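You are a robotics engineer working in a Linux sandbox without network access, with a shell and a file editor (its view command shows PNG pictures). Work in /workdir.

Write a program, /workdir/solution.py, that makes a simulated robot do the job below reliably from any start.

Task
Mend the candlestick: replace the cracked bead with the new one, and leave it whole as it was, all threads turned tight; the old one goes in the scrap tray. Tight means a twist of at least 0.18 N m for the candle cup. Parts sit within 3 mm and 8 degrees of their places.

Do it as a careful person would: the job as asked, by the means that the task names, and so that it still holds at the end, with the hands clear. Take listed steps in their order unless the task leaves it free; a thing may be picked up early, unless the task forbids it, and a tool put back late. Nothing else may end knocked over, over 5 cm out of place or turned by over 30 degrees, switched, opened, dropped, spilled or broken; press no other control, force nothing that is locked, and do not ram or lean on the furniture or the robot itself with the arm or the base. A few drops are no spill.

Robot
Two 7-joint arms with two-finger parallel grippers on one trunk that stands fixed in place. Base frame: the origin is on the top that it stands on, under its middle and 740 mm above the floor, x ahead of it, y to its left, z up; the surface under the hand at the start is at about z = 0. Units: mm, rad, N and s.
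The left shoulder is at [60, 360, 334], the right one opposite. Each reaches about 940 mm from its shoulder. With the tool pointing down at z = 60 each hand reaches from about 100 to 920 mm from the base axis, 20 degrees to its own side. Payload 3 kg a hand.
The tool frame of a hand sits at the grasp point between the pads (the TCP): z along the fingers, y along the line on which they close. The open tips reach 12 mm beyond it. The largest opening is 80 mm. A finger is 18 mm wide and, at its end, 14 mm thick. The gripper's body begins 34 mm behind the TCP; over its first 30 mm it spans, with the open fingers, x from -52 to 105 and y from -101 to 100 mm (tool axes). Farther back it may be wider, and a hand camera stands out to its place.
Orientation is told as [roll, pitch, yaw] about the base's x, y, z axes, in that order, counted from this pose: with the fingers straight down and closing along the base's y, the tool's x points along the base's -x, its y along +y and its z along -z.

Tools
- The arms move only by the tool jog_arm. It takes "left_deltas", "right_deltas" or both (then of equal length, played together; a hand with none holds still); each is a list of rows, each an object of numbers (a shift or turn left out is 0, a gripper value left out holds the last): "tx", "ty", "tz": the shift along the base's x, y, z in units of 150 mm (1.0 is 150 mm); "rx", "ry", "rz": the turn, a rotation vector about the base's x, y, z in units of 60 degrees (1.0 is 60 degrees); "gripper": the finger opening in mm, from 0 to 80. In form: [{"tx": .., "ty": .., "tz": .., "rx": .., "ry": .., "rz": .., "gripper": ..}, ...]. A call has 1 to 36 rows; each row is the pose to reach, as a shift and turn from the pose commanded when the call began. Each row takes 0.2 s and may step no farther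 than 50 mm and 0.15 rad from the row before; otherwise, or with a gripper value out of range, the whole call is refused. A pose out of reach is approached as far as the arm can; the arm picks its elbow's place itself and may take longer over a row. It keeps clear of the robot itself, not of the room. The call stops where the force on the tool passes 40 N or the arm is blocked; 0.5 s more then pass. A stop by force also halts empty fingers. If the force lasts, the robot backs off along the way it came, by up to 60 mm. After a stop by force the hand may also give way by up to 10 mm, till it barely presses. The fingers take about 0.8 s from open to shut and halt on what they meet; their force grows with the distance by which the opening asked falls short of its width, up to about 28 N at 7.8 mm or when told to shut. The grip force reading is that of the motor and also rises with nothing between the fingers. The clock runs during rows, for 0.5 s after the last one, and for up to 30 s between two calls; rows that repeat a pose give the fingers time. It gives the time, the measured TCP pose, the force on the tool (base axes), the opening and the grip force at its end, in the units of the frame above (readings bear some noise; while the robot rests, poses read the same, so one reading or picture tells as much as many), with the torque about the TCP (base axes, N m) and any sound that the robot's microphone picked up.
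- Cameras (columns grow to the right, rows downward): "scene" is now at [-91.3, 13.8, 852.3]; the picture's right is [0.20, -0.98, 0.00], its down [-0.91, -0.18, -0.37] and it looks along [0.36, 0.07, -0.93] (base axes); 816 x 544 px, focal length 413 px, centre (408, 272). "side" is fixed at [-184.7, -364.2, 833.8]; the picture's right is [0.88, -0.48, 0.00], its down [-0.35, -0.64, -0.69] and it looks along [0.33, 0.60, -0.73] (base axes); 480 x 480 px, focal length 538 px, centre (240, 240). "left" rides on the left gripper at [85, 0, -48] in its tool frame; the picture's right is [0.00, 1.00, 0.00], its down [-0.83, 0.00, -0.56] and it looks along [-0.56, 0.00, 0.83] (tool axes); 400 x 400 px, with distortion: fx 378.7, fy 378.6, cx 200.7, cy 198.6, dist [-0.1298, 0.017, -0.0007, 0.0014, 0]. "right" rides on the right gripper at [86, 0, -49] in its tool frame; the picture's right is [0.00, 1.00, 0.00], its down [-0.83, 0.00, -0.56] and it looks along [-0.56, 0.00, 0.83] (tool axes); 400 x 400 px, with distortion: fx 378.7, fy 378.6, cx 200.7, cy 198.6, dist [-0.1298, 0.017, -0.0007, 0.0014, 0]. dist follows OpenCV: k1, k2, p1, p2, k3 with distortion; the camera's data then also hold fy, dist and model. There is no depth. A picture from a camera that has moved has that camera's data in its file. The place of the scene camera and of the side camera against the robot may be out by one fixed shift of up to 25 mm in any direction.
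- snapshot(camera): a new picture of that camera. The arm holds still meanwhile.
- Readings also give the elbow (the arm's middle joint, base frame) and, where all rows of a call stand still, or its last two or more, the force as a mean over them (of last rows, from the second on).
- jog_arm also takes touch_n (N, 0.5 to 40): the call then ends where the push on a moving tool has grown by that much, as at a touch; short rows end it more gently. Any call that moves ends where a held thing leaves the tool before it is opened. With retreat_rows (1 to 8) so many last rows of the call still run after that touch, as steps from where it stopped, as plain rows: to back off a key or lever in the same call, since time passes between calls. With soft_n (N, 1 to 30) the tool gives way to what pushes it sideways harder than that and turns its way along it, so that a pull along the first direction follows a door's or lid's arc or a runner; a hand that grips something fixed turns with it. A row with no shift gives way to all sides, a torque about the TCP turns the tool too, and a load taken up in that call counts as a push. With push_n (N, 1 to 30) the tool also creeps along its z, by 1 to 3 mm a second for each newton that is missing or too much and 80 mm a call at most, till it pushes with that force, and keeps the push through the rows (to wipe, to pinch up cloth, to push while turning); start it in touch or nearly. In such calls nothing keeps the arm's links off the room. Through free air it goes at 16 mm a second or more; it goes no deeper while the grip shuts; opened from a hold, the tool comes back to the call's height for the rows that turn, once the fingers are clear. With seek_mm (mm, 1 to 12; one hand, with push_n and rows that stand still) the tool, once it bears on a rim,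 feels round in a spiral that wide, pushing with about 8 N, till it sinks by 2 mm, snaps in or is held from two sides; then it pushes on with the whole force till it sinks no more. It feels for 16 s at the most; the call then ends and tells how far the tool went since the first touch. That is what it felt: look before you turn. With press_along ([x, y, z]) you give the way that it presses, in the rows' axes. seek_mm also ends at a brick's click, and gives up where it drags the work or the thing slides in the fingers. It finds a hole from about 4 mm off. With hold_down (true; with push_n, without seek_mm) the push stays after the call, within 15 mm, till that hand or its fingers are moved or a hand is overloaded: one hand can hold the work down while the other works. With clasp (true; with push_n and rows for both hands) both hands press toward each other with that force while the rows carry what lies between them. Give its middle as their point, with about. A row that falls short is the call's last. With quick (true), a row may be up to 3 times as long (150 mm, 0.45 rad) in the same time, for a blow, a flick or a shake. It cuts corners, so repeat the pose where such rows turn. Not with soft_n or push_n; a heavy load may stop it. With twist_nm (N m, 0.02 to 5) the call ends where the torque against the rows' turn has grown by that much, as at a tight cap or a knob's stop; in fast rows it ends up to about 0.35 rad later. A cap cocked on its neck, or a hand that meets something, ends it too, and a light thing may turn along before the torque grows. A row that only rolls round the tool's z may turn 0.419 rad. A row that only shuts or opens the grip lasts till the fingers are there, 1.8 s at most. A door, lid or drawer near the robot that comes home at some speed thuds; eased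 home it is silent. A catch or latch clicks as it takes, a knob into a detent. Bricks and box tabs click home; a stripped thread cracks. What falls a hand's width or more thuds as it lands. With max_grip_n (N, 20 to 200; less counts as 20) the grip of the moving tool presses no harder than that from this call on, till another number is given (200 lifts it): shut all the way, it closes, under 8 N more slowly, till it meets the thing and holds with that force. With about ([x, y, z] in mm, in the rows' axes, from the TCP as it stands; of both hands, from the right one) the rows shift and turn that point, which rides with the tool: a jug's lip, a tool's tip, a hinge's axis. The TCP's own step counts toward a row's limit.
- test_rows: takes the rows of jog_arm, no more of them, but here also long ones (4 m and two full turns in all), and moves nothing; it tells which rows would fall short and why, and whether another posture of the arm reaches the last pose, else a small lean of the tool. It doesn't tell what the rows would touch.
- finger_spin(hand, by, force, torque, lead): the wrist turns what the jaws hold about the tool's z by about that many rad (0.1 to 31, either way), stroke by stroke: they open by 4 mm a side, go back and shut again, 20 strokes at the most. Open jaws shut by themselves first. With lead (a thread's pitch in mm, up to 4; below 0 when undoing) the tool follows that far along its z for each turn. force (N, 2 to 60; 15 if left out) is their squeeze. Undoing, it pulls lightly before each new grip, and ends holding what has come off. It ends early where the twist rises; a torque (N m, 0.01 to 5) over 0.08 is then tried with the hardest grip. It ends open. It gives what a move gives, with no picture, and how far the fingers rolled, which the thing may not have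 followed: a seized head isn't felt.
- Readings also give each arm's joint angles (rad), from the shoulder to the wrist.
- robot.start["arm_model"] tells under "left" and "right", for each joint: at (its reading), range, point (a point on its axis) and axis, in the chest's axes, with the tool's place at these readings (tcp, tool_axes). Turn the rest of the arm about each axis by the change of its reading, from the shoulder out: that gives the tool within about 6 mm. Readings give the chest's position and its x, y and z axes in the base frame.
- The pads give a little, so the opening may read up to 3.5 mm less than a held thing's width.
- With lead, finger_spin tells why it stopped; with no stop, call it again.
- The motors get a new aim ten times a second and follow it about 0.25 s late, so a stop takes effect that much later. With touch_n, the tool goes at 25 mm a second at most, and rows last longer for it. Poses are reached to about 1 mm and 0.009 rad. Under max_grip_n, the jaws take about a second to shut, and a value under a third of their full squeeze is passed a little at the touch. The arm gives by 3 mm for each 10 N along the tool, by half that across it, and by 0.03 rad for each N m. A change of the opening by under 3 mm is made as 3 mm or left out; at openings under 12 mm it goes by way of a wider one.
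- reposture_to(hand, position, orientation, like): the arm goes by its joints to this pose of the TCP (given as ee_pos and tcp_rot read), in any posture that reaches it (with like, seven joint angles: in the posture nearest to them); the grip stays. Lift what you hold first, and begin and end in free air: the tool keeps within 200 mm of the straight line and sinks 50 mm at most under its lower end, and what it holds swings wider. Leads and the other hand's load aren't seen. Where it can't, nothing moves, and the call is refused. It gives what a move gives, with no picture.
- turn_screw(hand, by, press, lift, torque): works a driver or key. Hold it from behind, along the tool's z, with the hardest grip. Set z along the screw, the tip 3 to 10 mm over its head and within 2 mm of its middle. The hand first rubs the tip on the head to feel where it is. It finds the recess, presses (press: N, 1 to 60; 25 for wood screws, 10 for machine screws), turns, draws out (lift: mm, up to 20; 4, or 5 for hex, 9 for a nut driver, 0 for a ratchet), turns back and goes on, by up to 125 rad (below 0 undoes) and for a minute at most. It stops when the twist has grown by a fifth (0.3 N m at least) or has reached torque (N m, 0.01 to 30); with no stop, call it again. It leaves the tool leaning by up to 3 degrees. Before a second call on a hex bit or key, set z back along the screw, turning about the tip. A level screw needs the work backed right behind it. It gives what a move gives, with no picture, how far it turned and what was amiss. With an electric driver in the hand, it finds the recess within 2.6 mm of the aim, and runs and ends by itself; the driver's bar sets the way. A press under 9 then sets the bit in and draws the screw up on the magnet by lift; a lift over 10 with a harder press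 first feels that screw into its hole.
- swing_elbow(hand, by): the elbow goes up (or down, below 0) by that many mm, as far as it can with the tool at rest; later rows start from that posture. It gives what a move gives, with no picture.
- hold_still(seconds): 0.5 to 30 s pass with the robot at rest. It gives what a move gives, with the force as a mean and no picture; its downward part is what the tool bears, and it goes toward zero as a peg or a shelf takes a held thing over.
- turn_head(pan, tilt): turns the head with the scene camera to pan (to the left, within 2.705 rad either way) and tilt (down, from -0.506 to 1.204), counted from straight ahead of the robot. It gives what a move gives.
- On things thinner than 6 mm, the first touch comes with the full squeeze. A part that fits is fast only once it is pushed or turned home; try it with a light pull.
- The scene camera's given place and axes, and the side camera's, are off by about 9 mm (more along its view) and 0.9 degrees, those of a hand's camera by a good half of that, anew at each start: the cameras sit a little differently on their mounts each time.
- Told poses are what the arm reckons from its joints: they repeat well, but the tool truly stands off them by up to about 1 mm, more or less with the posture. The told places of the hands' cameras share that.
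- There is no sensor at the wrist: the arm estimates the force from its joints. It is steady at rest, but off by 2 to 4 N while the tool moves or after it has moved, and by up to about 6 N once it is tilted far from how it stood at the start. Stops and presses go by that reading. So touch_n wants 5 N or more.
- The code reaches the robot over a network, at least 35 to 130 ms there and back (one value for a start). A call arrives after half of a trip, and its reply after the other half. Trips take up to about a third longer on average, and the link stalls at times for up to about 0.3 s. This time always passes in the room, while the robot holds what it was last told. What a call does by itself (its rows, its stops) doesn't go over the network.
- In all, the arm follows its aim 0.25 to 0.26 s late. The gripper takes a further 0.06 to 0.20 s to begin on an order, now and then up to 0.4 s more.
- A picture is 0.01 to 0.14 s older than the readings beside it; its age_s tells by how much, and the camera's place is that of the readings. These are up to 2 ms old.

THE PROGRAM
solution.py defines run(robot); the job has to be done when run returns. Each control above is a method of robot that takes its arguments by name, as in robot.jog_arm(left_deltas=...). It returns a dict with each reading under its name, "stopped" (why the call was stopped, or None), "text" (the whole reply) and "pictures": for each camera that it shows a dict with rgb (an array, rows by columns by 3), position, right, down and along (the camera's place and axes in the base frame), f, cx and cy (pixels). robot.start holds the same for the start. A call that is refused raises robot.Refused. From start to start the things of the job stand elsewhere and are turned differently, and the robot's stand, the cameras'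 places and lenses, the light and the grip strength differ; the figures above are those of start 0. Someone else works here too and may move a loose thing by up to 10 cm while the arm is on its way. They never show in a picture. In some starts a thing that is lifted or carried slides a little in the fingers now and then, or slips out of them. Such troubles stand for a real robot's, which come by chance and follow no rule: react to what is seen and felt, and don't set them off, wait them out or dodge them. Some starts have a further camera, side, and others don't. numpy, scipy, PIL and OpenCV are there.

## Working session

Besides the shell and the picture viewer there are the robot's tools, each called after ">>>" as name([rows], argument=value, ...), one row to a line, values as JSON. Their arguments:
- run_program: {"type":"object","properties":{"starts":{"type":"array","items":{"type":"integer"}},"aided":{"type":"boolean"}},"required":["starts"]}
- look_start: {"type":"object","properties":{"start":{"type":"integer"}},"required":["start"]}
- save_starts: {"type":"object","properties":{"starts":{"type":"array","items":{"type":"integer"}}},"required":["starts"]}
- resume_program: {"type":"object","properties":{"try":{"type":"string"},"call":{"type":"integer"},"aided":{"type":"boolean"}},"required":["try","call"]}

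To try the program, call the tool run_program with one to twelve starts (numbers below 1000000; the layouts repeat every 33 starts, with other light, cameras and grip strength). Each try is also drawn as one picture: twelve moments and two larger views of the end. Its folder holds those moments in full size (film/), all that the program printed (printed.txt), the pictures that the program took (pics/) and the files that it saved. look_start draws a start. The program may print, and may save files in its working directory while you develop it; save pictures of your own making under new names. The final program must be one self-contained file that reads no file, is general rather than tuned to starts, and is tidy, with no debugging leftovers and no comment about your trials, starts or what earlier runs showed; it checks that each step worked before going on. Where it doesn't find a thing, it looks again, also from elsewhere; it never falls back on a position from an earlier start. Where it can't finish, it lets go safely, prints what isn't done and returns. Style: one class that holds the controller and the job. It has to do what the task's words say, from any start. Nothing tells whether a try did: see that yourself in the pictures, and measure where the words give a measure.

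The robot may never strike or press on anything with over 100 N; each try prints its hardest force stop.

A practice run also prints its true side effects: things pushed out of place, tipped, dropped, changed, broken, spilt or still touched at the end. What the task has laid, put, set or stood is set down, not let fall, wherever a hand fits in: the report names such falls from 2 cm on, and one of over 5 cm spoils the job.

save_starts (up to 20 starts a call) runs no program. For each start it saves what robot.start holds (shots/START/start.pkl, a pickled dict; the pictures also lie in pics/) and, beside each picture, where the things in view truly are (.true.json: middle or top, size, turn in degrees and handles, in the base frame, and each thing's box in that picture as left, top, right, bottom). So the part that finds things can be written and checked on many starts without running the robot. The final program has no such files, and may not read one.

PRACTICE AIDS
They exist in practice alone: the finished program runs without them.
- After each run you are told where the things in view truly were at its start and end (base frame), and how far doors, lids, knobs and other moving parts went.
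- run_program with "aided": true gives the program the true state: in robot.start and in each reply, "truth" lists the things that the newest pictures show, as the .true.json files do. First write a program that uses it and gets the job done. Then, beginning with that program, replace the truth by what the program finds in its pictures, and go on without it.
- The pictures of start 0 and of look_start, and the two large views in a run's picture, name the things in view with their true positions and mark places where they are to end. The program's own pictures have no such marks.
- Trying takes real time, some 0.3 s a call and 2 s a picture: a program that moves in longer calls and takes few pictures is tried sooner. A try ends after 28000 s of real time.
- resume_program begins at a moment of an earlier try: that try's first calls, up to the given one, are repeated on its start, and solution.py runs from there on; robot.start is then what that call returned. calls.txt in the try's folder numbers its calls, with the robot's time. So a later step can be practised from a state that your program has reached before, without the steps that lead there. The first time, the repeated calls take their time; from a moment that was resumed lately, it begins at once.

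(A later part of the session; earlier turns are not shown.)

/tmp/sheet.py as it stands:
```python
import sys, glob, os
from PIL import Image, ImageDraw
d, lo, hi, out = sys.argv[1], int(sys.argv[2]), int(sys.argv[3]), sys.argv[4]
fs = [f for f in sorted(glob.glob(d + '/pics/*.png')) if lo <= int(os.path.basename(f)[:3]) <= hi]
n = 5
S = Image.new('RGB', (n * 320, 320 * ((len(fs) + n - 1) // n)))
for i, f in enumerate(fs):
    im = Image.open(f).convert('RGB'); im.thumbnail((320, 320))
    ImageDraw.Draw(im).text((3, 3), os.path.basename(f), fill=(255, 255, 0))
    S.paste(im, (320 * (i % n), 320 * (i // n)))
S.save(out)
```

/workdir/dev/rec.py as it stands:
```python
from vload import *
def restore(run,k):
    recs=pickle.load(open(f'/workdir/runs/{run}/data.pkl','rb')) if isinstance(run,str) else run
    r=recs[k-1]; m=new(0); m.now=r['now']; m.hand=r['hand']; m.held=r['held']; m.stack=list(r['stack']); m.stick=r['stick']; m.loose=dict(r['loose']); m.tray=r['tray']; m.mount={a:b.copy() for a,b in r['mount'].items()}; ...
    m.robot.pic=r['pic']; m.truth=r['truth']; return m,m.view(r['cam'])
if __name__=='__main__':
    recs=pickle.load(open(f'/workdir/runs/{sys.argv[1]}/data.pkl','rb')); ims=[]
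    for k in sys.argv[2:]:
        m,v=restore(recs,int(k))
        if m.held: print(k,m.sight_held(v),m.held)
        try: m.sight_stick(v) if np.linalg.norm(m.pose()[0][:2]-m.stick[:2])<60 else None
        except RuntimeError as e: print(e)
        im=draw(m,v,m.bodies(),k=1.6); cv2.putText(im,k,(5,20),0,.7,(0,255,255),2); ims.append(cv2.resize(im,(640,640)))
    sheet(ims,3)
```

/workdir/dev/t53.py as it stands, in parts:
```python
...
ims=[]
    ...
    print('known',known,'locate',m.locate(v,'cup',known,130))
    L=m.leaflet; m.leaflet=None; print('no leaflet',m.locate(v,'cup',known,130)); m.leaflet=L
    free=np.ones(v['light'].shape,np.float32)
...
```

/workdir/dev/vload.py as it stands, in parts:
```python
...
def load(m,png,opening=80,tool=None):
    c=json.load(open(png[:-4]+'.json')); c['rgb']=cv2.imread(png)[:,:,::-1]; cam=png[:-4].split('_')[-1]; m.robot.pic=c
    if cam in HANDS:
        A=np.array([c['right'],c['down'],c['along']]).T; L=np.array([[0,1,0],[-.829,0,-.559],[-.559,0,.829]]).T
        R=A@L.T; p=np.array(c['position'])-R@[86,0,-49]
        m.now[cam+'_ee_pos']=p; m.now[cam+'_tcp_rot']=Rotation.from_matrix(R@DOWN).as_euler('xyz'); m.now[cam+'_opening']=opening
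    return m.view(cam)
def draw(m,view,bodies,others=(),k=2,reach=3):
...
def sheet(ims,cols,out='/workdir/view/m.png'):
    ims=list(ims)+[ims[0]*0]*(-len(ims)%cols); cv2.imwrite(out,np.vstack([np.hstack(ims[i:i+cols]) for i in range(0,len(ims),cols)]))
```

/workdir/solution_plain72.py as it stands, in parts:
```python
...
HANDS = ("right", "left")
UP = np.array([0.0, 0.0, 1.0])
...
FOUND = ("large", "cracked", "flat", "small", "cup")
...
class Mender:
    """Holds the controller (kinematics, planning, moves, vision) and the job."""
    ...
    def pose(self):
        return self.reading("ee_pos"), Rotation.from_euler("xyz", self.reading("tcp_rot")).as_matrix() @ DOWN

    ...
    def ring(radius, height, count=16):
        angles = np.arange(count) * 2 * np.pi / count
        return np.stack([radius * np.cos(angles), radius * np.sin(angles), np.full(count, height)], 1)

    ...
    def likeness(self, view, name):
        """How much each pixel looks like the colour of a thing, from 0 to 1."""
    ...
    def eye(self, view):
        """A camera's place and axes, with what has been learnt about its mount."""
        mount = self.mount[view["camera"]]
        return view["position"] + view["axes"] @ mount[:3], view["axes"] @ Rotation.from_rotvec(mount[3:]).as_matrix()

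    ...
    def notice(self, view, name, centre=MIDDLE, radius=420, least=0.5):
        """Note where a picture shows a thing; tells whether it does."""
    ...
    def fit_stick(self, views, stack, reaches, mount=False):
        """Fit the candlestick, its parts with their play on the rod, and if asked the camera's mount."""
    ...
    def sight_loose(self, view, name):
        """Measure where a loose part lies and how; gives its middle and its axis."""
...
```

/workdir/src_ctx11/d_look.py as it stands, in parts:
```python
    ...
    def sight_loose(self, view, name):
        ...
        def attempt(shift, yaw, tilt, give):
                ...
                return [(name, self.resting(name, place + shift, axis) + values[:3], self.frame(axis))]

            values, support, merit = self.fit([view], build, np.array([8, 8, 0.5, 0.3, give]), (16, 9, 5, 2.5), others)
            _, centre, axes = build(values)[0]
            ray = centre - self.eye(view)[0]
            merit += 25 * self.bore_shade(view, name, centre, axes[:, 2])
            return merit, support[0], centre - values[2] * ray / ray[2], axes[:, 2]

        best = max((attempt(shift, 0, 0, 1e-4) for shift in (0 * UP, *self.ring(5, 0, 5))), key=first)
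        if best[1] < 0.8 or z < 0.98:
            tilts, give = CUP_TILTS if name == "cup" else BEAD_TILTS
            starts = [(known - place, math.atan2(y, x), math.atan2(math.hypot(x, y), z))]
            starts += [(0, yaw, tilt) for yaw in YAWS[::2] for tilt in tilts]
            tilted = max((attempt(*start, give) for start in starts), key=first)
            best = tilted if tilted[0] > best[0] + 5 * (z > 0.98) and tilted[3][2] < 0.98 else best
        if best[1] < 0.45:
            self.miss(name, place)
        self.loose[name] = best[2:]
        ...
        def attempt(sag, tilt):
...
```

View /workdir/view/m.png

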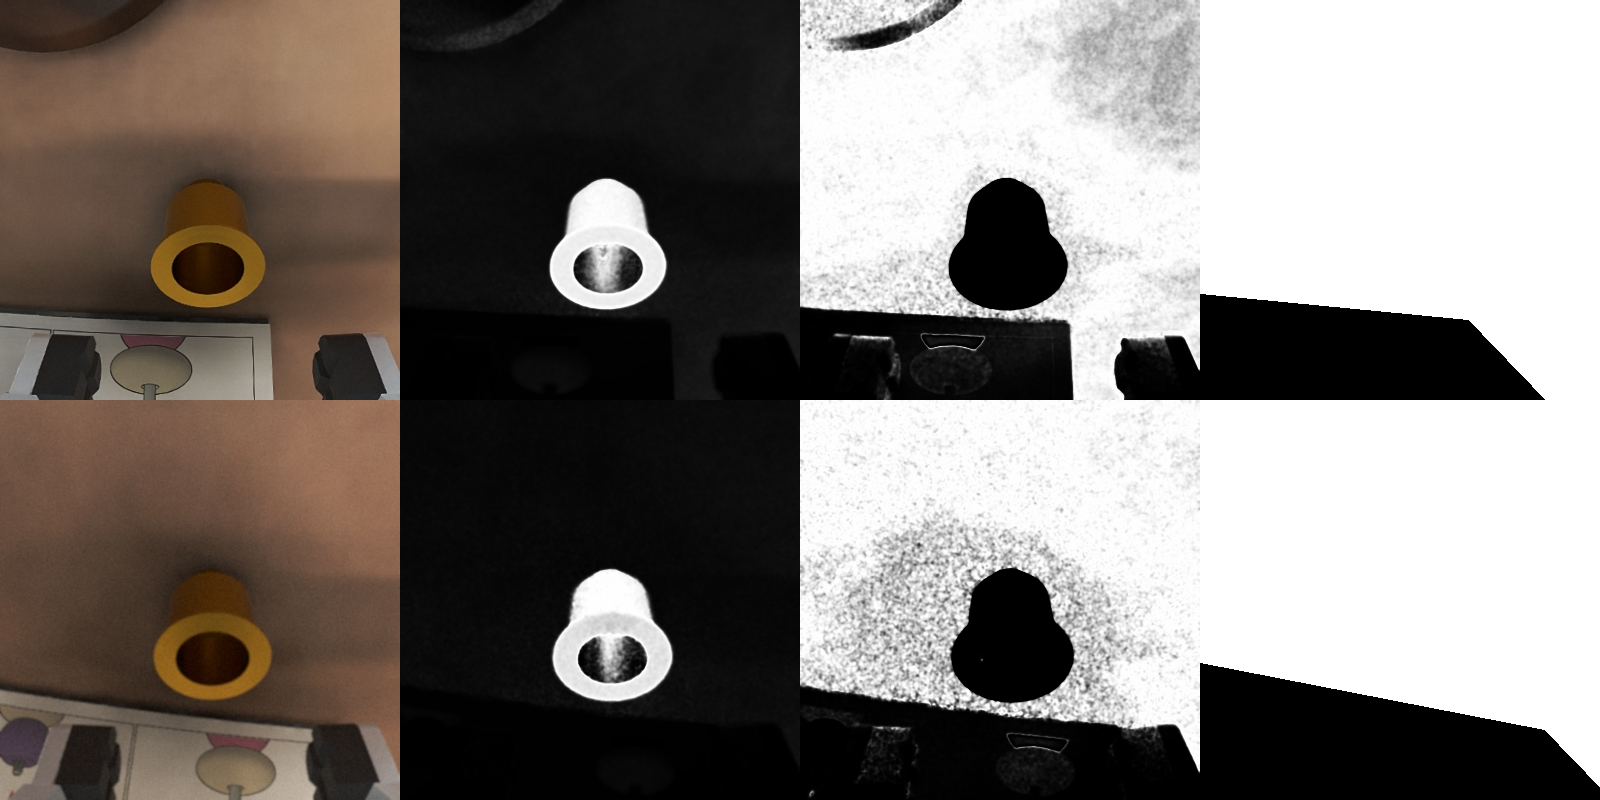

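```bash
cd /workdir/dev; python - <<'E'
s=open('t53.py').read()
s=s[:s.index("    L=m.leaflet; m.leaflet=None")]+'''    m.loose={'cup':(known,UP)}
    f=m.fit
    def g(*a,f=f,**k):
        r=f(*a,**k); print('   fit from',a[1](np.zeros(5))[0][1],'to',a[1](r[0])[0][1],'tilt %.2f'%math.acos(min(1,a[1](r[0])[0][2][2,2])),r[1],r[2]) if a[2][4]<1e-3 and a[1](r[0])[0][2][2,2]>.9 else None; return r
    m.fit=g
    try: print(m.sight_loose(v,'cup'))
    except RuntimeError as e: print(e)
    ims.append(draw(m,v,[('cup',known,np.eye(3))],k=1.5))
sheet(ims,2)
'''
open('t54.py','w').write(s)
E
python t54.py; cat loose.py | head -60
```

```text
073_start252 leaflet [402.627  -0.541  -1.624] cast {'scene': array([-0.04 , -0.016]), 'right': array([-0.041,  0.03 ])} stick [126.965 132.514   0.   ] [0.844 1.    0.982 0.945 0.951 0.977]
known [240.222 179.332  20.   ] locate (array([252.56, 179.97,  20.  ]), np.float64(0.0), np.float64(0.7857673744018226))
   fit from [254.976 180.349  20.   ] to [259.47  179.563  19.701] tilt 0.00 [0.224] -20.400000000000006
   fit from [259.976 180.349  20.   ] to [259.541 179.399  19.725] tilt 0.00 [0.231] -19.800000000000004
   fit from [256.521 185.104  20.   ] to [260.688 185.505  19.779] tilt 0.00 [0.174] -26.0
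   fit from [250.931 183.288  20.   ] to [245.82  184.899  19.869] tilt 0.00 [0.176] -28.0
   fit from [250.931 177.41   20.   ] to [246.909 176.351  19.902] tilt 0.00 [0.127] -34.400000000000006
   fit from [256.521 175.594  20.   ] to [259.647 174.793  19.633] tilt 0.00 [0.207] -22.400000000000006
   fit from [240.222 179.332  20.   ] to [240.593 179.966  20.768] tilt 0.00 [1.] 78.6
the candle cup isn't where it was
073_start247 leaflet [420.966  93.595  -1.74 ] cast {'scene': array([0.004, 0.008]), 'right': array([ 0.037, -0.022])} stick [ 49.904 183.346   0.   ] [0.962 0.959 0.909 0.982 0.989 0.91 ]
known [271.427 240.349  20.   ] locate (array([283.291, 247.96 ,  20.   ]), np.float64(0.0), np.float64(0.7255898248557434))
   fit from [284.039 241.233  20.   ] to [287.499 242.843  20.472] tilt 0.00 [0.189] -25.800000000000004
   fit from [289.039 241.233  20.   ] to [290.763 240.587  19.767] tilt 0.00 [0.202] -23.6
   fit from [285.585 245.988  20.   ] to [288.153 245.405  20.363] tilt 0.00 [0.182] -26.400000000000006
   fit from [279.994 244.172  20.   ] to [282.739 245.236  19.863] tilt 0.00 [0.122] -34.2
   fit from [279.994 238.294  20.   ] to [281.134 237.127  19.863] tilt 0.00 [0.16] -30.0
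   fit from [285.585 236.478  20.   ] to [289.638 236.266  19.935] tilt 0.00 [0.217] -22.0
   fit from [271.427 240.349  20.   ] to [270.134 240.621  20.502] tilt 0.00 [0.971] 77.6
the candle cup isn't where it was
from rec import *
TRUE = {"new": "bead", "cracked": "cracked bead", "flat": "flat bead", "small": "small bead", "cup": "candle cup"}
def collect():
    out=[]
    for d in sorted(glob.glob('/workdir/runs/0[234]*/data.pkl')):
        run=d.split('/')[-2]
        if int(run[:3])<27: continue
        try: recs=pickle.load(open(d,'rb')); log=open(d[:-8]+'log.txt').read().split('\n')
        except Exception: continue
        for l in log:
            if '] picture' in l: k=int(l.split('picture')[1].split()[0])
            if l.startswith('   loose') and '(old)' not in l and 'true [' in l and l.split()[1]!='cup' and l.split()[1] in recs[k-1]['loose']:
                r=dict(recs[k-1],run=run,k=k,name=l.split()[1]); t=r['truth'][TRUE[r['name']]].get('tilt') or 0; r['tilt']=min(t,180-t); out.append(r)
    pickle.dump(out,open('/tmp/loose.pkl','wb')); print(len(out),sum(r['tilt']>8 for r in out))
def job(i):
    r=R[i]; m,v=restore([r],1); name=r['name']; fit=m.fit; L=[]
    def spy(views,build,*a,**kw):
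        res=fit(views,build,*a,**kw); _,c,ax=build(res[0])[0]; axis=ax[:,2]; sight=m.eye(v)[0]-c; sight/=np.linalg.norm(sight); axis=axis*np.sign(axis@sight)
        end=c+axis*PARTS[name]['height']/2; F=m.frame(axis)
        light=[m.sample(v['light'],m.project(v,end+m.ring(rr,h)@F.T)[None])[0] for rr,h in ((2,0),(7,-1))]
        like=m.sample(m.likeness(v,name),m.project(v,end+m.ring(2,0)@F.T)[None]).mean()
        L.append((res[2],res[1][0],a[0][4]>1e-3,abs(axis[2]),axis@sight,np.median(light[0])/np.median(light[1]),like)); return res
    m.fit=spy; known=m.loose[name][1][2]
    try: c,a=m.sight_loose(v,name)
    except RuntimeError: a=None
    return dict(name=name,tilt=r['tilt'],known=known,L=L,got=None if a is None else math.degrees(math.acos(min(1,abs(a[2])))),run=r['run'],k=r['k'])
if __name__=='__main__':
    if sys.argv[1]=='collect': collect(); raise SystemExit
    R=pickle.load(open('/tmp/loose.pkl','rb'))
    from multiprocessing import Pool
    t0=time.time(); A=Pool(2).map(job,range(len(R)),8); pickle.dump(A,open(f'/tmp/loose_{sys.argv[1]}.pkl','wb'))
    print(time.time()-t0,'wrong',[(a['run'],a['k'],a['name'],a['tilt'],a['got'] and round(a['got'])) for a in A if a['got'] is None or abs(a['got']-a['tilt'])>12])
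```

```bash
cd /workdir; cp -r src src_ctx12; python - <<'E'
p='src/d_look.py'
s=open(p).read()
old="        best = max((attempt(shift, 0, 0, 1e-4) for shift in (0 * UP, *self.ring(5, 0, 5))), key=first)\n"
new="""        shifts = known - place, 0 * UP, *self.ring(5, 0, 5), *self.ring(12, 0, 7 * (name == "cup"))
        best = max((attempt(shift, 0, 0, 1e-4) for shift in shifts), key=first)
"""
assert old in s
open(p,'w').write(s.replace(old,new))
E
cd dev; cat > t55.py <<'E'
from vload import *
import types
np.set_printoptions(precision=1,suppress=True)
OLD={}; exec(''.join(open(f).read() for f in sorted(glob.glob('/workdir/src_ctx12/*.py'))),OLD)
def job(d):
    fs=sorted(glob.glob(d+'/pics/*.png')); out=[]
    m=new(0); casts={}
    for f in fs:
        cam=f[:-4].split('_')[-1]
        if cam not in HANDS or '/000_' in f: continue
        c=json.load(open(f[:-4]+'.json')); m.hand=cam
        if cam not in m.cast: load(m,f)
        if not (abs(c['position'][2]-131)<3.5 and abs(c['along'][2]+.829)<.02): continue
        v=load(m,f,56); p,t=m.pose(); known=p+60*t[:,2]; known[2]=20
        if m.likeness(v,'cup')[330:,170:230].mean()>.4 or m.likeness(v,'cup')[180:300,170:240].mean()<.3: continue
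        row=[f[14:]]
        for shift in ((0,0,0),(35,25,0)):
            for fn in (OLD['Mender'].sight_loose,Mender.sight_loose):
                m.loose={'cup':(known+shift,UP)}; m.blanks=[]; m.lost=[]; t0=time.process_time()
                try: c,a=fn(m,v,'cup'); row.append(f'{np.linalg.norm((c-known)[:2]):4.1f}/{a[2]:.2f}/{time.process_time()-t0:.1f}s')
                except RuntimeError: row.append('   MISSED    ')
        m.loose={}
        out.append('  '.join(row))
    return out
from multiprocessing import Pool
for o in Pool(2).imap(job,sorted(glob.glob('/workdir/runs/07[23]_*'))):
    for l in o: print(l,flush=True)
E
timeout 560 python t55.py
```

```text
072_start232/pics/138_right.png   9.1/1.00/0.8s   9.1/1.00/1.8s   9.1/1.00/0.8s   9.1/1.00/1.9s
072_start232/pics/299_right.png  10.0/1.00/0.9s  10.0/1.00/1.9s  10.0/1.00/0.9s  10.0/1.00/2.0s
072_start233/pics/140_left.png   1.6/1.00/0.6s   1.6/1.00/1.6s   1.6/1.00/0.7s   1.6/1.00/1.7s
072_start233/pics/257_left.png   2.3/1.00/0.6s   2.3/1.00/1.6s   2.3/1.00/0.5s   2.3/1.00/1.6s
072_start234/pics/137_left.png   6.6/1.00/0.9s   6.6/1.00/2.0s   6.6/1.00/0.9s   6.6/1.00/2.0s
072_start234/pics/257_left.png   3.6/1.00/0.8s   3.6/1.00/1.8s   3.6/1.00/0.9s   3.6/1.00/1.8s
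072_start235/pics/136_right.png   5.0/1.00/0.9s   5.0/1.00/2.0s   5.0/1.00/0.8s   5.0/1.00/1.9s
072_start235/pics/288_right.png   4.8/1.00/0.9s   4.8/1.00/1.8s   4.8/1.00/0.9s   4.8/1.00/2.0s
072_start236/pics/134_left.png   0.6/1.00/0.7s   0.6/1.00/1.7s   0.6/1.00/0.7s   0.6/1.00/1.8s
072_start236/pics/279_left.png   0.7/1.00/0.6s   0.7/1.00/1.7s   0.7/1.00/0.8s   0.7/1.00/1.8s
072_start237/pics/141_right.png   5.1/1.00/3.0s   5.1/1.00/4.1s   5.1/1.00/3.1s   5.1/1.00/4.3s
072_start237/pics/288_right.png   4.5/1.00/3.1s   4.5/1.00/4.2s   4.5/1.00/3.0s   4.5/1.00/3.9s
072_start238/pics/299_right.png   4.1/1.00/0.6s   4.1/1.00/1.6s   4.1/1.00/0.8s   4.1/1.00/1.7s
072_start239/pics/252_right.png   2.5/1.00/0.8s   2.5/1.00/1.7s   2.5/1.00/0.8s   2.5/1.00/1.7s
072_start239/pics/399_right.png   4.2/1.00/0.8s   4.2/1.00/1.7s   4.2/1.00/0.8s   4.2/1.00/1.7s
072_start240/pics/143_right.png   4.9/1.00/0.8s   4.9/1.00/1.8s   4.9/1.00/0.8s   4.9/1.00/1.8s
072_start240/pics/273_right.png   4.4/1.00/0.9s   4.4/1.00/2.0s   4.4/1.00/0.9s   4.4/1.00/2.0s
072_start241/pics/143_right.png   3.0/1.00/0.8s   3.0/1.00/1.7s   3.0/1.00/0.7s   3.0/1.00/1.7s
072_start241/pics/350_right.png   1.7/1.00/0.8s   1.7/1.00/1.8s   1.7/1.00/0.9s   1.7/1.00/1.8s
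072_start242/pics/137_left.png     MISSED         MISSED         MISSED         MISSED    
072_start242/pics/267_left.png   4.1/0.11/3.3s   4.1/0.11/4.4s     MISSED         MISSED    
072_start243/pics/140_right.png     MISSED       3.0/1.00/1.9s   0.8/0.11/3.2s   3.0/1.00/2.0s
072_start243/pics/274_right.png   2.9/1.00/0.9s   2.9/1.00/1.9s   2.9/1.00/0.8s   2.9/1.00/1.9s
073_start244/pics/137_right.png   6.7/0.11/3.3s   6.7/0.11/4.2s   6.6/0.11/3.5s   6.6/0.11/4.5s
073_start244/pics/311_right.png   7.5/0.11/3.0s   7.5/0.11/3.7s   7.5/0.11/2.8s   7.5/0.11/3.8s
073_start245/pics/136_left.png   6.1/1.00/0.7s   6.1/1.00/1.6s   6.1/1.00/0.6s   6.1/1.00/1.6s
073_start245/pics/262_left.png   4.7/1.00/0.5s   4.7/1.00/1.6s   4.7/1.00/0.6s   4.7/1.00/1.6s
073_start246/pics/135_left.png  14.3/0.11/2.6s  14.3/0.11/3.5s  14.2/0.11/2.7s  14.2/0.11/3.5s
073_start246/pics/266_left.png  15.6/-1.00/2.3s  15.6/-1.00/3.5s     MISSED         MISSED    
073_start247/pics/383_right.png   3.5/1.00/2.4s   3.5/1.00/3.4s   3.5/1.00/3.0s   3.5/1.00/3.8s
073_start247/pics/516_right.png   4.1/1.00/0.6s   4.1/1.00/1.4s   4.1/1.00/0.6s   4.1/1.00/1.6s
073_start247/pics/575_right.png  12.2/1.00/0.7s  12.2/1.00/1.7s  12.2/1.00/0.7s  12.2/1.00/1.6s
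073_start247/pics/577_right.png   4.3/1.00/0.6s   4.3/1.00/1.4s   4.3/1.00/0.6s   4.3/1.00/1.3s
073_start248/pics/136_right.png   9.0/0.11/2.6s   9.0/0.11/3.8s   9.0/0.11/2.7s   9.0/0.11/3.2s
073_start248/pics/260_right.png   1.3/1.00/2.3s   1.3/1.00/3.4s   1.3/1.00/2.7s   1.3/1.00/3.8s
073_start249/pics/289_right.png   0.9/1.00/2.5s   0.9/1.00/3.7s   0.9/1.00/3.0s   0.9/1.00/4.0s
073_start249/pics/421_right.png   2.2/1.00/2.5s   2.2/1.00/3.6s   2.2/1.00/3.0s   2.2/1.00/4.4s
073_start250/pics/134_right.png     MISSED         MISSED         MISSED         MISSED    
073_start250/pics/262_right.png     MISSED         MISSED         MISSED         MISSED    
073_start251/pics/141_right.png   2.5/1.00/0.7s   2.5/1.00/1.7s   2.5/1.00/0.8s   2.5/1.00/1.6s
073_start251/pics/326_right.png   2.4/1.00/0.5s   2.4/1.00/1.6s   2.4/1.00/0.6s   2.4/1.00/1.4s
073_start252/pics/138_right.png   4.0/1.00/3.4s   4.0/1.00/4.4s   4.0/1.00/3.3s   4.0/1.00/4.5s
073_start252/pics/311_right.png  13.5/1.00/3.2s  13.5/1.00/4.3s  13.5/1.00/3.1s  13.5/1.00/4.4s
073_start252/pics/314_right.png   2.5/1.00/3.4s   2.5/1.00/4.5s   2.5/1.00/3.4s   2.5/1.00/3.8s
073_start253/pics/141_right.png   3.4/1.00/0.8s   3.4/1.00/1.9s   3.4/1.00/0.9s   3.4/1.00/1.9s
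073_start253/pics/265_right.png   2.8/1.00/0.9s   2.8/1.00/1.9s   2.8/1.00/0.9s   2.8/1.00/2.0s
073_start254/pics/302_right.png   6.6/-1.00/3.2s   6.6/-1.00/4.2s     MISSED         MISSED    
073_start255/pics/138_right.png   5.9/1.00/0.8s   5.9/1.00/1.8s   5.9/1.00/0.8s   5.9/1.00/1.8s
073_start255/pics/279_right.png   4.9/1.00/0.8s   4.9/1.00/1.8s   4.9/1.00/0.8s   4.9/1.00/1.9s
```

```bash
cd /workdir/dev; python - <<'E'
s=open('t55.py').read()
s=s.replace("        if cam not in m.cast: load(m,f)\n","""        if cam not in m.cast:
            m.loose={}; m.blanks=[]; m.stack=list(FOUND)
            vs=[load(m,g) for g in fs if g.endswith(cam+'.png') and '/000_' not in g][:4]
            m.notice(vs[0],'stick')
            for _ in range(3):
                b,sup=m.fit_stick(vs,m.stack,(24,14,8,4,2.5),mount=True); m.stick=b[0][1]
            m.stack.pop()
""").replace("for shift in ((0,0,0),(35,25,0)):","for shift in ((0,0,0),(35,25,0)):")
open('t55.py','w').write(s)
E
timeout 570 python t55.py
```

```text
072_start232/pics/138_right.png   1.4/1.00/0.9s   1.4/1.00/2.0s   1.4/1.00/0.9s   1.4/1.00/2.0s
072_start232/pics/299_right.png   1.1/1.00/0.8s   1.1/1.00/1.9s   1.1/1.00/0.9s   1.1/1.00/2.0s
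072_start233/pics/140_left.png   0.7/1.00/0.8s   0.7/1.00/1.9s   0.7/1.00/0.7s   0.7/1.00/1.9s
072_start233/pics/257_left.png   0.9/1.00/0.6s   0.9/1.00/1.7s   0.9/1.00/0.6s   0.9/1.00/1.7s
072_start234/pics/137_left.png   8.5/1.00/0.7s   8.5/1.00/1.6s   8.5/1.00/0.7s   8.5/1.00/1.6s
072_start234/pics/257_left.png   0.4/1.00/0.7s   0.4/1.00/1.7s   0.4/1.00/0.7s   0.4/1.00/1.7s
072_start235/pics/136_right.png   1.6/1.00/0.7s   1.6/1.00/1.5s   1.6/1.00/0.7s   1.6/1.00/1.7s
072_start235/pics/288_right.png   1.1/1.00/0.6s   1.1/1.00/1.5s   1.1/1.00/0.7s   1.1/1.00/1.9s
072_start236/pics/134_left.png   0.8/1.00/0.8s   0.8/1.00/1.8s   0.8/1.00/0.7s   0.8/1.00/2.0s
072_start236/pics/279_left.png   1.2/1.00/0.6s   1.2/1.00/1.7s   1.2/1.00/0.7s   1.2/1.00/1.5s
072_start237/pics/141_right.png   0.3/1.00/0.8s   0.3/1.00/1.7s   0.3/1.00/0.9s   0.3/1.00/1.9s
072_start237/pics/288_right.png   0.7/1.00/0.8s   0.7/1.00/1.8s   0.7/1.00/0.9s   0.7/1.00/1.9s
072_start238/pics/299_right.png   0.9/1.00/0.8s   0.9/1.00/1.7s   0.9/1.00/0.8s   0.9/1.00/1.9s
072_start239/pics/252_right.png   0.5/1.00/0.9s   0.5/1.00/1.8s   0.5/1.00/0.8s   0.5/1.00/1.8s
072_start239/pics/399_right.png   1.7/1.00/0.7s   1.7/1.00/1.6s   1.7/1.00/0.7s   1.7/1.00/1.7s
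072_start240/pics/143_right.png   0.1/1.00/0.8s   0.1/1.00/1.6s   0.1/1.00/0.8s   0.1/1.00/1.8s
072_start240/pics/273_right.png   0.8/1.00/0.8s   0.8/1.00/1.6s   0.8/1.00/0.8s   0.8/1.00/1.8s
072_start241/pics/143_right.png   1.3/1.00/0.7s   1.3/1.00/1.5s   1.3/1.00/0.6s   1.3/1.00/1.6s
072_start241/pics/350_right.png   1.1/1.00/0.7s   1.1/1.00/1.4s   1.1/1.00/0.6s   1.1/1.00/1.4s
072_start242/pics/137_left.png   0.9/1.00/0.7s   0.9/1.00/1.3s   0.9/1.00/0.6s   0.9/1.00/1.4s
072_start242/pics/267_left.png   0.5/1.00/0.6s   0.5/1.00/1.4s   0.5/1.00/0.6s   0.5/1.00/1.5s
072_start243/pics/140_right.png   0.3/1.00/0.7s   0.3/1.00/1.7s   0.3/1.00/0.8s   0.3/1.00/1.7s
072_start243/pics/274_right.png   0.3/1.00/0.8s   0.3/1.00/1.6s   0.3/1.00/0.7s   0.3/1.00/1.7s
073_start244/pics/137_right.png   0.3/1.00/0.7s   0.3/1.00/1.6s   0.3/1.00/0.7s   0.3/1.00/1.5s
073_start244/pics/311_right.png   1.3/1.00/0.7s   1.3/1.00/1.4s   1.3/1.00/0.7s   1.3/1.00/1.7s
073_start245/pics/136_left.png   1.4/1.00/0.6s   1.4/1.00/1.6s   1.4/1.00/0.5s   1.4/1.00/1.4s
073_start245/pics/262_left.png   1.1/1.00/0.6s   1.1/1.00/1.5s   1.1/1.00/0.4s   1.1/1.00/1.3s
073_start246/pics/135_left.png   0.5/1.00/0.7s   0.5/1.00/1.5s   0.5/1.00/0.6s   0.5/1.00/1.5s
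073_start246/pics/266_left.png   0.5/1.00/0.6s   0.5/1.00/1.6s   0.5/1.00/0.7s   0.5/1.00/2.0s
073_start247/pics/383_right.png   0.6/1.00/0.6s   0.6/1.00/1.5s   0.6/1.00/0.6s   0.6/1.00/1.3s
073_start247/pics/516_right.png     MISSED       1.0/1.00/1.4s   8.5/-1.00/2.8s   1.0/1.00/1.6s
073_start247/pics/575_right.png  14.1/1.00/0.8s  14.1/1.00/1.6s  14.1/1.00/0.7s  14.1/1.00/1.6s
073_start247/pics/577_right.png   1.5/1.00/0.6s   1.5/1.00/1.5s   1.5/1.00/0.7s   1.5/1.00/1.5s
073_start248/pics/136_right.png   1.2/1.00/0.7s   1.2/1.00/1.6s   1.2/1.00/0.8s   1.2/1.00/1.7s
073_start248/pics/260_right.png   0.4/1.00/0.7s   0.4/1.00/1.5s   0.4/1.00/0.6s   0.4/1.00/1.5s
073_start249/pics/289_right.png   0.7/1.00/0.7s   0.7/1.00/1.6s   0.7/1.00/0.7s   0.7/1.00/1.6s
073_start249/pics/421_right.png   1.2/1.00/0.8s   1.2/1.00/1.5s   1.2/1.00/0.7s   1.2/1.00/1.6s
073_start250/pics/134_right.png   1.2/1.00/0.8s   1.2/1.00/1.6s   1.2/1.00/0.7s   1.2/1.00/1.7s
073_start250/pics/262_right.png   0.6/1.00/0.8s   0.6/1.00/1.6s   0.6/1.00/0.9s   0.6/1.00/1.7s
073_start251/pics/141_right.png   0.6/1.00/0.6s   0.6/1.00/1.3s   0.6/1.00/0.6s   0.6/1.00/1.4s
073_start251/pics/326_right.png   0.7/1.00/0.7s   0.7/1.00/1.6s   0.7/1.00/0.6s   0.7/1.00/1.4s
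073_start252/pics/138_right.png     MISSED       1.2/1.00/1.6s  10.5/-1.00/3.0s   1.2/1.00/1.7s
073_start252/pics/311_right.png  11.4/1.00/0.5s  11.4/1.00/1.5s  11.4/1.00/0.5s  11.4/1.00/1.4s
073_start252/pics/314_right.png   0.8/1.00/0.7s   0.8/1.00/1.6s   0.8/1.00/0.7s   0.8/1.00/1.7s
073_start253/pics/141_right.png   0.6/1.00/0.8s   0.6/1.00/1.6s   0.6/1.00/0.7s   0.6/1.00/1.6s
073_start253/pics/265_right.png   1.1/1.00/0.7s   1.1/1.00/1.6s   1.1/1.00/0.7s   1.1/1.00/1.6s
073_start254/pics/302_right.png   1.1/1.00/0.7s   1.1/1.00/1.5s   1.1/1.00/0.7s   1.1/1.00/1.6s
073_start255/pics/138_right.png   1.2/1.00/0.5s   1.2/1.00/1.3s   1.2/1.00/0.5s   1.2/1.00/1.4s
073_start255/pics/279_right.png   0.1/1.00/0.6s   0.1/1.00/1.4s   0.1/1.00/0.5s   0.1/1.00/1.4s
```

```bash
cd /workdir; sed -i 's/\*self.ring(12, 0, 7 \* (name == "cup"))/*self.ring(12, 0, 7)/' src/d_look.py; diff src/d_look.py src_ctx12/d_look.py; cd dev; ls -la /tmp/loose*.pkl; python - <<'E'
import pickle
R=pickle.load(open('/tmp/loose.pkl','rb')); print(len(R), sum(r['tilt']>8 for r in R))
E
```

```text
209,210c209
<         shifts = known - place, 0 * UP, *self.ring(5, 0, 5), *self.ring(12, 0, 7)
<         best = max((attempt(shift, 0, 0, 1e-4) for shift in shifts), key=first)
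---
>         best = max((attempt(shift, 0, 0, 1e-4) for shift in (0 * UP, *self.ring(5, 0, 5))), key=first)
-rw-r--r-- 1 agent agent 312306023 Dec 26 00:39 /tmp/loose.pkl
-rw-r--r-- 1 agent agent    989290 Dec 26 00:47 /tmp/loose_0.pkl
-rw-r--r-- 1 agent agent    989290 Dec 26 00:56 /tmp/loose_1.pkl
643 92
```

```bash
cd /workdir; sed -n 1,215p runs/073_start247/calls.txt | awk '{k=$4" "$5" "$6; if (k==p) {n++} else {if (p) printf "%s x%d | ", l, n; l=$1" "$2" "k; n=1}; p=k} END {print l, n}' | cut -c1-4000; python /tmp/sheet.py runs/073_start247 7 302 /tmp/s247.png; cat /tmp/mock.txt | cut -c1-330 | egrep "^(8|16|18) "
```

```text
1 2.1 reposture_to   x4 | 5 9.1 turn_head   x1 | 6 9.2 snapshot   x1 | 7 12.8 reposture_to   x5 | 12 20.5 snapshot   x1 | 13 23.1 reposture_to   x1 | 14 24.6 jog_arm   x1 | 15 25.8 reposture_to   x1 | 16 27.9 jog_arm   x1 | 17 29.4 reposture_to   x1 | 18 30.7 jog_arm   x2 | 20 33.7 reposture_to   x2 | 22 36.2 jog_arm   x1 | 23 37.5 reposture_to   x1 | 24 38.8 jog_arm   x1 | 25 40.6 reposture_to   x1 | 26 41.9 jog_arm   x1 | 27 43.2 reposture_to   x1 | 28 44.5 jog_arm   x1 | 29 45.9 reposture_to   x1 | 30 47.2 jog_arm   x1 | 31 49.3 reposture_to   x2 | 33 52.4 jog_arm   x1 | 34 53.7 reposture_to   x5 | 39 60.8 jog_arm   x1 | 40 64.8 reposture_to   x3 | 43 69.9 snapshot   x1 | 44 72.1 reposture_to   x1 | 45 72.2 snapshot   x1 | 46 75.7 reposture_to   x4 | 50 82.1 snapshot   x1 | 51 90.4 reposture_to   x3 | 54 97.7 snapshot   x1 | 55 99.1 jog_arm   x7 | 62 112.6 reposture_to   x2 | 64 116.6 jog_arm   x2 | 66 119.1 reposture_to   x1 | 67 120.4 jog_arm   x1 | 68 121.9 reposture_to   x2 | 70 124.7 jog_arm   x2 | 72 127.2 reposture_to   x1 | 73 128.7 jog_arm   x1 | 74 130.0 reposture_to   x2 | 76 131.9 snapshot   x1 | 77 132.9 jog_arm   x7 | 84 145.9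 reposture_to   x2 | 86 149.4 jog_arm   x1 | 87 151.1 reposture_to   x3 | 90 155.1 jog_arm   x1 | 91 156.2 reposture_to   x1 | 92 157.5 jog_arm   x1 | 93 159.5 reposture_to   x3 | 96 163.5 jog_arm   x1 | 97 164.8 reposture_to   x1 | 98 166.1 jog_arm   x1 | 99 167.4 reposture_to   x1 | 100 168.7 jog_arm   x2 | 102 176.7 reposture_to   x2 | 104 179.4 jog_arm   x1 | 105 180.8 reposture_to   x1 | 106 182.2 jog_arm   x1 | 107 183.6 reposture_to   x1 | 108 184.9 jog_arm   x1 | 109 186.3 reposture_to   x1 | 110 187.7 jog_arm   x1 | 111 189.0 reposture_to   x1 | 112 190.3 jog_arm   x1 | 113 191.4 reposture_to   x1 | 114 192.8 jog_arm   x2 | 116 205.4 reposture_to   x11 | 127 225.6 snapshot   x1 | 128 229.2 reposture_to   x10 | 138 246.5 jog_arm   x1 | 139 247.5 reposture_to   x1 | 140 249.1 jog_arm   x1 | 141 250.5 reposture_to   x1 | 142 251.8 jog_arm   x2 | 144 262.3 reposture_to   x3 | 147 266.5 jog_arm   x1 | 148 267.7 reposture_to   x1 | 149 269.0 jog_arm   x1 | 150 270.1 reposture_to   x1 | 151 271.4 jog_arm   x2 | 153 279.7 reposture_to   x1 | 154 281.0 jog_arm   x1 | 155 282.4 reposture_to   x1 | 156 284.0 jog_arm   x1 | 157 285.2 reposture_to   x1 | 158 286.7 jog_arm   x1 | 159 289.3 reposture_to   x9 | 168 305.2 snapshot   x1 | 169 307.8 reposture_to   x13 | 182 331.5 snapshot   x1 | 183 333.1 jog_arm   x7 | 190 345.8 reposture_to   x1 | 191 347.1 jog_arm   x1 | 192 348.9 reposture_to   x2 | 194 351.4 jog_arm   x2 | 196 354.7 reposture_to   x2 | 198 357.2 jog_arm   x1 | 199 358.7 reposture_to   x1 | 200 360.0 jog_arm   x1 | 201 361.2 reposture_to   x1 | 202 362.8 jog_arm   x3 | 205 381.2 reposture_to   x4 | 209 385.4 snapshot   x1 | 210 386.5 jog_arm   6
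8 OK [164. 241.] [91. 43.] r calls 487 path 43 flips 0 limit 0 tr 0 36s parks 3 [(240, 120), (150, 120), (210, 30), (179, -139)] 
16 OK [ 50. 183.] [222. 125.] r calls 375 path 68 flips 0 limit 1 tr 0 17s parks 3 [(270, 240), (180, -150), (330, -210), (145, -6)] 
18 OK [ 91. 205.] [175.  48.] r calls 509 path 61 flips 0 limit 0 tr 1 18s parks 3 [(210, 180), (210, 300), (330, -210), (155, -139)] take.le cali!l take.ri cali unsc*20 park take.sm park take.fl park take.cr scra pick.ne thre pick.fl thre pick.sm thre pick.cu thre tigh*20
```

View /tmp/s247.png

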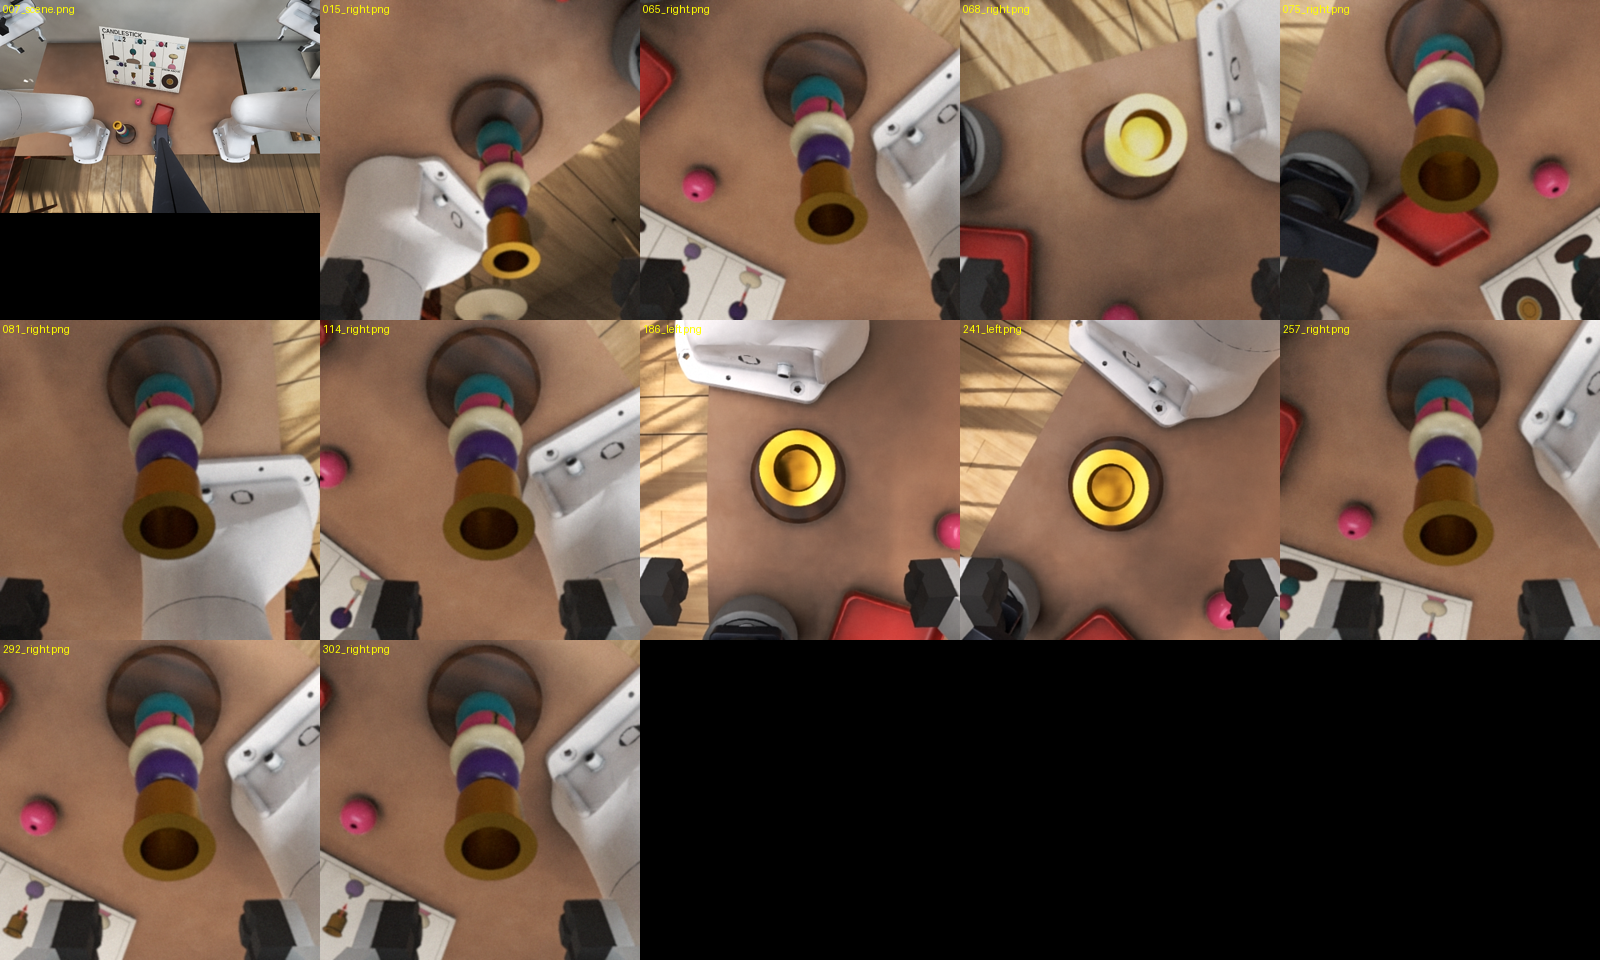

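```bash
cd /workdir/dev; cat > t56.py <<'E'
from rec import *
OLD={}; exec(''.join(open(f).read() for f in sorted(glob.glob('/workdir/src_ctx12/*.py'))),OLD)
R=pickle.load(open('/tmp/loose.pkl','rb')); R=[r for i,r in enumerate(R) if r['tilt']>8 or i%9==0]
def job(i):
    r=R[i]; out=[]
    for fn in (OLD['Mender'].sight_loose,Mender.sight_loose):
        m,v=restore([r],1)
        try: c,a=fn(m,v,r['name']); out.append((c,math.degrees(math.acos(min(1,abs(a[2]))))))
        except RuntimeError: out.append(None)
    return r['run'],r['k'],r['name'],r['tilt'],out
from multiprocessing import Pool
A=Pool(2).map(job,range(len(R)),4)
for j,t in enumerate(('old','new')): print(t,len(A),'wrong',[(a[:4],a[4][j] and round(a[4][j][1])) for a in A if a[4][j] is None or abs(a[4][j][1]-a[3])>12])
print('differ',[(a[:4],round(float(np.linalg.norm(a[4][0][0]-a[4][1][0])),1),round(a[4][0][1]),round(a[4][1][1])) for a in A if a[4][0] and a[4][1] and (np.linalg.norm(a[4][0][0]-a[4][1][0])>.5 or abs(a[4][0][1]-a[4][1][1])>2)])
E
time timeout 575 python t56.py
```

```text
old 153 wrong [(('029_start39', 29, 'cracked', 43), 19), (('029_start39', 33, 'cracked', 43), 70), (('033_start39', 26, 'cracked', 74), 39), (('033_start39', 27, 'cracked', 74), 38), (('033_start39', 32, 'cracked', 74), 27), (('033_start39', 33, 'cracked', 74), 25), (('033_start39', 34, 'cracked', 74), 48), (('033_start39', 37, 'cracked', 74), 88), (('033_start39', 38, 'cracked', 74), 47), (('033_start39', 39, 'cracked', 74), 27), (('033_start39', 40, 'cracked', 74), 48), (('033_start39', 41, 'cracked', 74), 53), (('033_start39', 42, 'cracked', 74), 40), (('033_start39', 45, 'cracked', 74), 55), (('033_start39', 46, 'cracked', 74), 47), (('033_start39', 47, 'cracked', 74), 87), (('033_start39', 53, 'cracked', 74), 47), (('033_start39',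 54, 'cracked', 74), 49), (('033_start39', 55, 'cracked', 74), 49), (('033_start39', 56, 'cracked', 74), 38), (('033_start39', 58, 'cracked', 74), 15), (('033_start39', 60, 'cracked', 74), 47), (('033_start39', 61, 'cracked', 74), 47), (('033_start39', 63, 'cracked', 74), 48), (('033_start39', 64, 'cracked', 74), 39), (('033_start39', 65, 'cracked', 74), 50), (('033_start39', 66, 'cracked', 74), 49), (('033_start39', 67, 'cracked', 74), 27), (('033_start39', 68, 'cracked', 74), 60), (('033_start39', 69, 'cracked', 74), 48), (('033_start39', 70, 'cracked', 74), 28), (('033_start39', 71, 'cracked', 74), 41), (('033_start39', 73, 'cracked', 74), 17), (('033_start39', 74, 'cracked', 74), 39), (('033_start39', 75, 'cracked', 74), 36), (('033_start39', 77, 'cracked', 74), 46), (('035_start55', 38, 'small', 47), 0)]
new 153 wrong [(('029_start39', 29, 'cracked', 43), 19), (('029_start39', 33, 'cracked', 43), 70), (('033_start39', 26, 'cracked', 74), 39), (('033_start39', 27, 'cracked', 74), 38), (('033_start39', 32, 'cracked', 74), 27), (('033_start39', 33, 'cracked', 74), 25), (('033_start39', 34, 'cracked', 74), 48), (('033_start39', 37, 'cracked', 74), 88), (('033_start39', 38, 'cracked', 74), 47), (('033_start39', 39, 'cracked', 74), 27), (('033_start39', 40, 'cracked', 74), 48), (('033_start39', 41, 'cracked', 74), 53), (('033_start39', 42, 'cracked', 74), 40), (('033_start39', 45, 'cracked', 74), 55), (('033_start39', 46, 'cracked', 74), 47), (('033_start39', 47, 'cracked', 74), 87), (('033_start39', 53, 'cracked', 74), 47), (('033_start39', 54, 'cracked', 74), 49), (('033_start39', 55, 'cracked', 74), 49), (('033_start39', 56, 'cracked', 74), 38), (('033_start39', 58, 'cracked', 74), 15), (('033_start39', 60, 'cracked', 74), 47), (('033_start39', 61, 'cracked', 74), 47),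 (('033_start39', 63, 'cracked', 74), 48), (('033_start39', 64, 'cracked', 74), 39), (('033_start39', 65, 'cracked', 74), 50), (('033_start39', 66, 'cracked', 74), 49), (('033_start39', 67, 'cracked', 74), 27), (('033_start39', 68, 'cracked', 74), 60), (('033_start39', 69, 'cracked', 74), 48), (('033_start39', 70, 'cracked', 74), 28), (('033_start39', 71, 'cracked', 74), 41), (('033_start39', 73, 'cracked', 74), 17), (('033_start39', 74, 'cracked', 74), 39), (('033_start39', 75, 'cracked', 74), 36), (('033_start39', 77, 'cracked', 74), 46), (('035_start55', 38, 'small', 47), 0)]
differ []
real	8m11.042s
user	15m28.738s
sys	0m4.241s
```

```bash
cd /workdir; cat src/*.py > solution.py; cp solution.py solution_plain74.py; diff solution.py solution_plain72.py; python -c "import ast;ast.parse(open('solution.py').read())"; awk 'length>120' solution.py | wc -l; grep -nE "open\(|pickle|truth|imwrite" solution.py
```

```text
1063,1064c1063
<         shifts = known - place, 0 * UP, *self.ring(5, 0, 5), *self.ring(12, 0, 7)
<         best = max((attempt(shift, 0, 0, 1e-4) for shift in shifts), key=first)
---
>         best = max((attempt(shift, 0, 0, 1e-4) for shift in (0 * UP, *self.ring(5, 0, 5))), key=first)
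0
```

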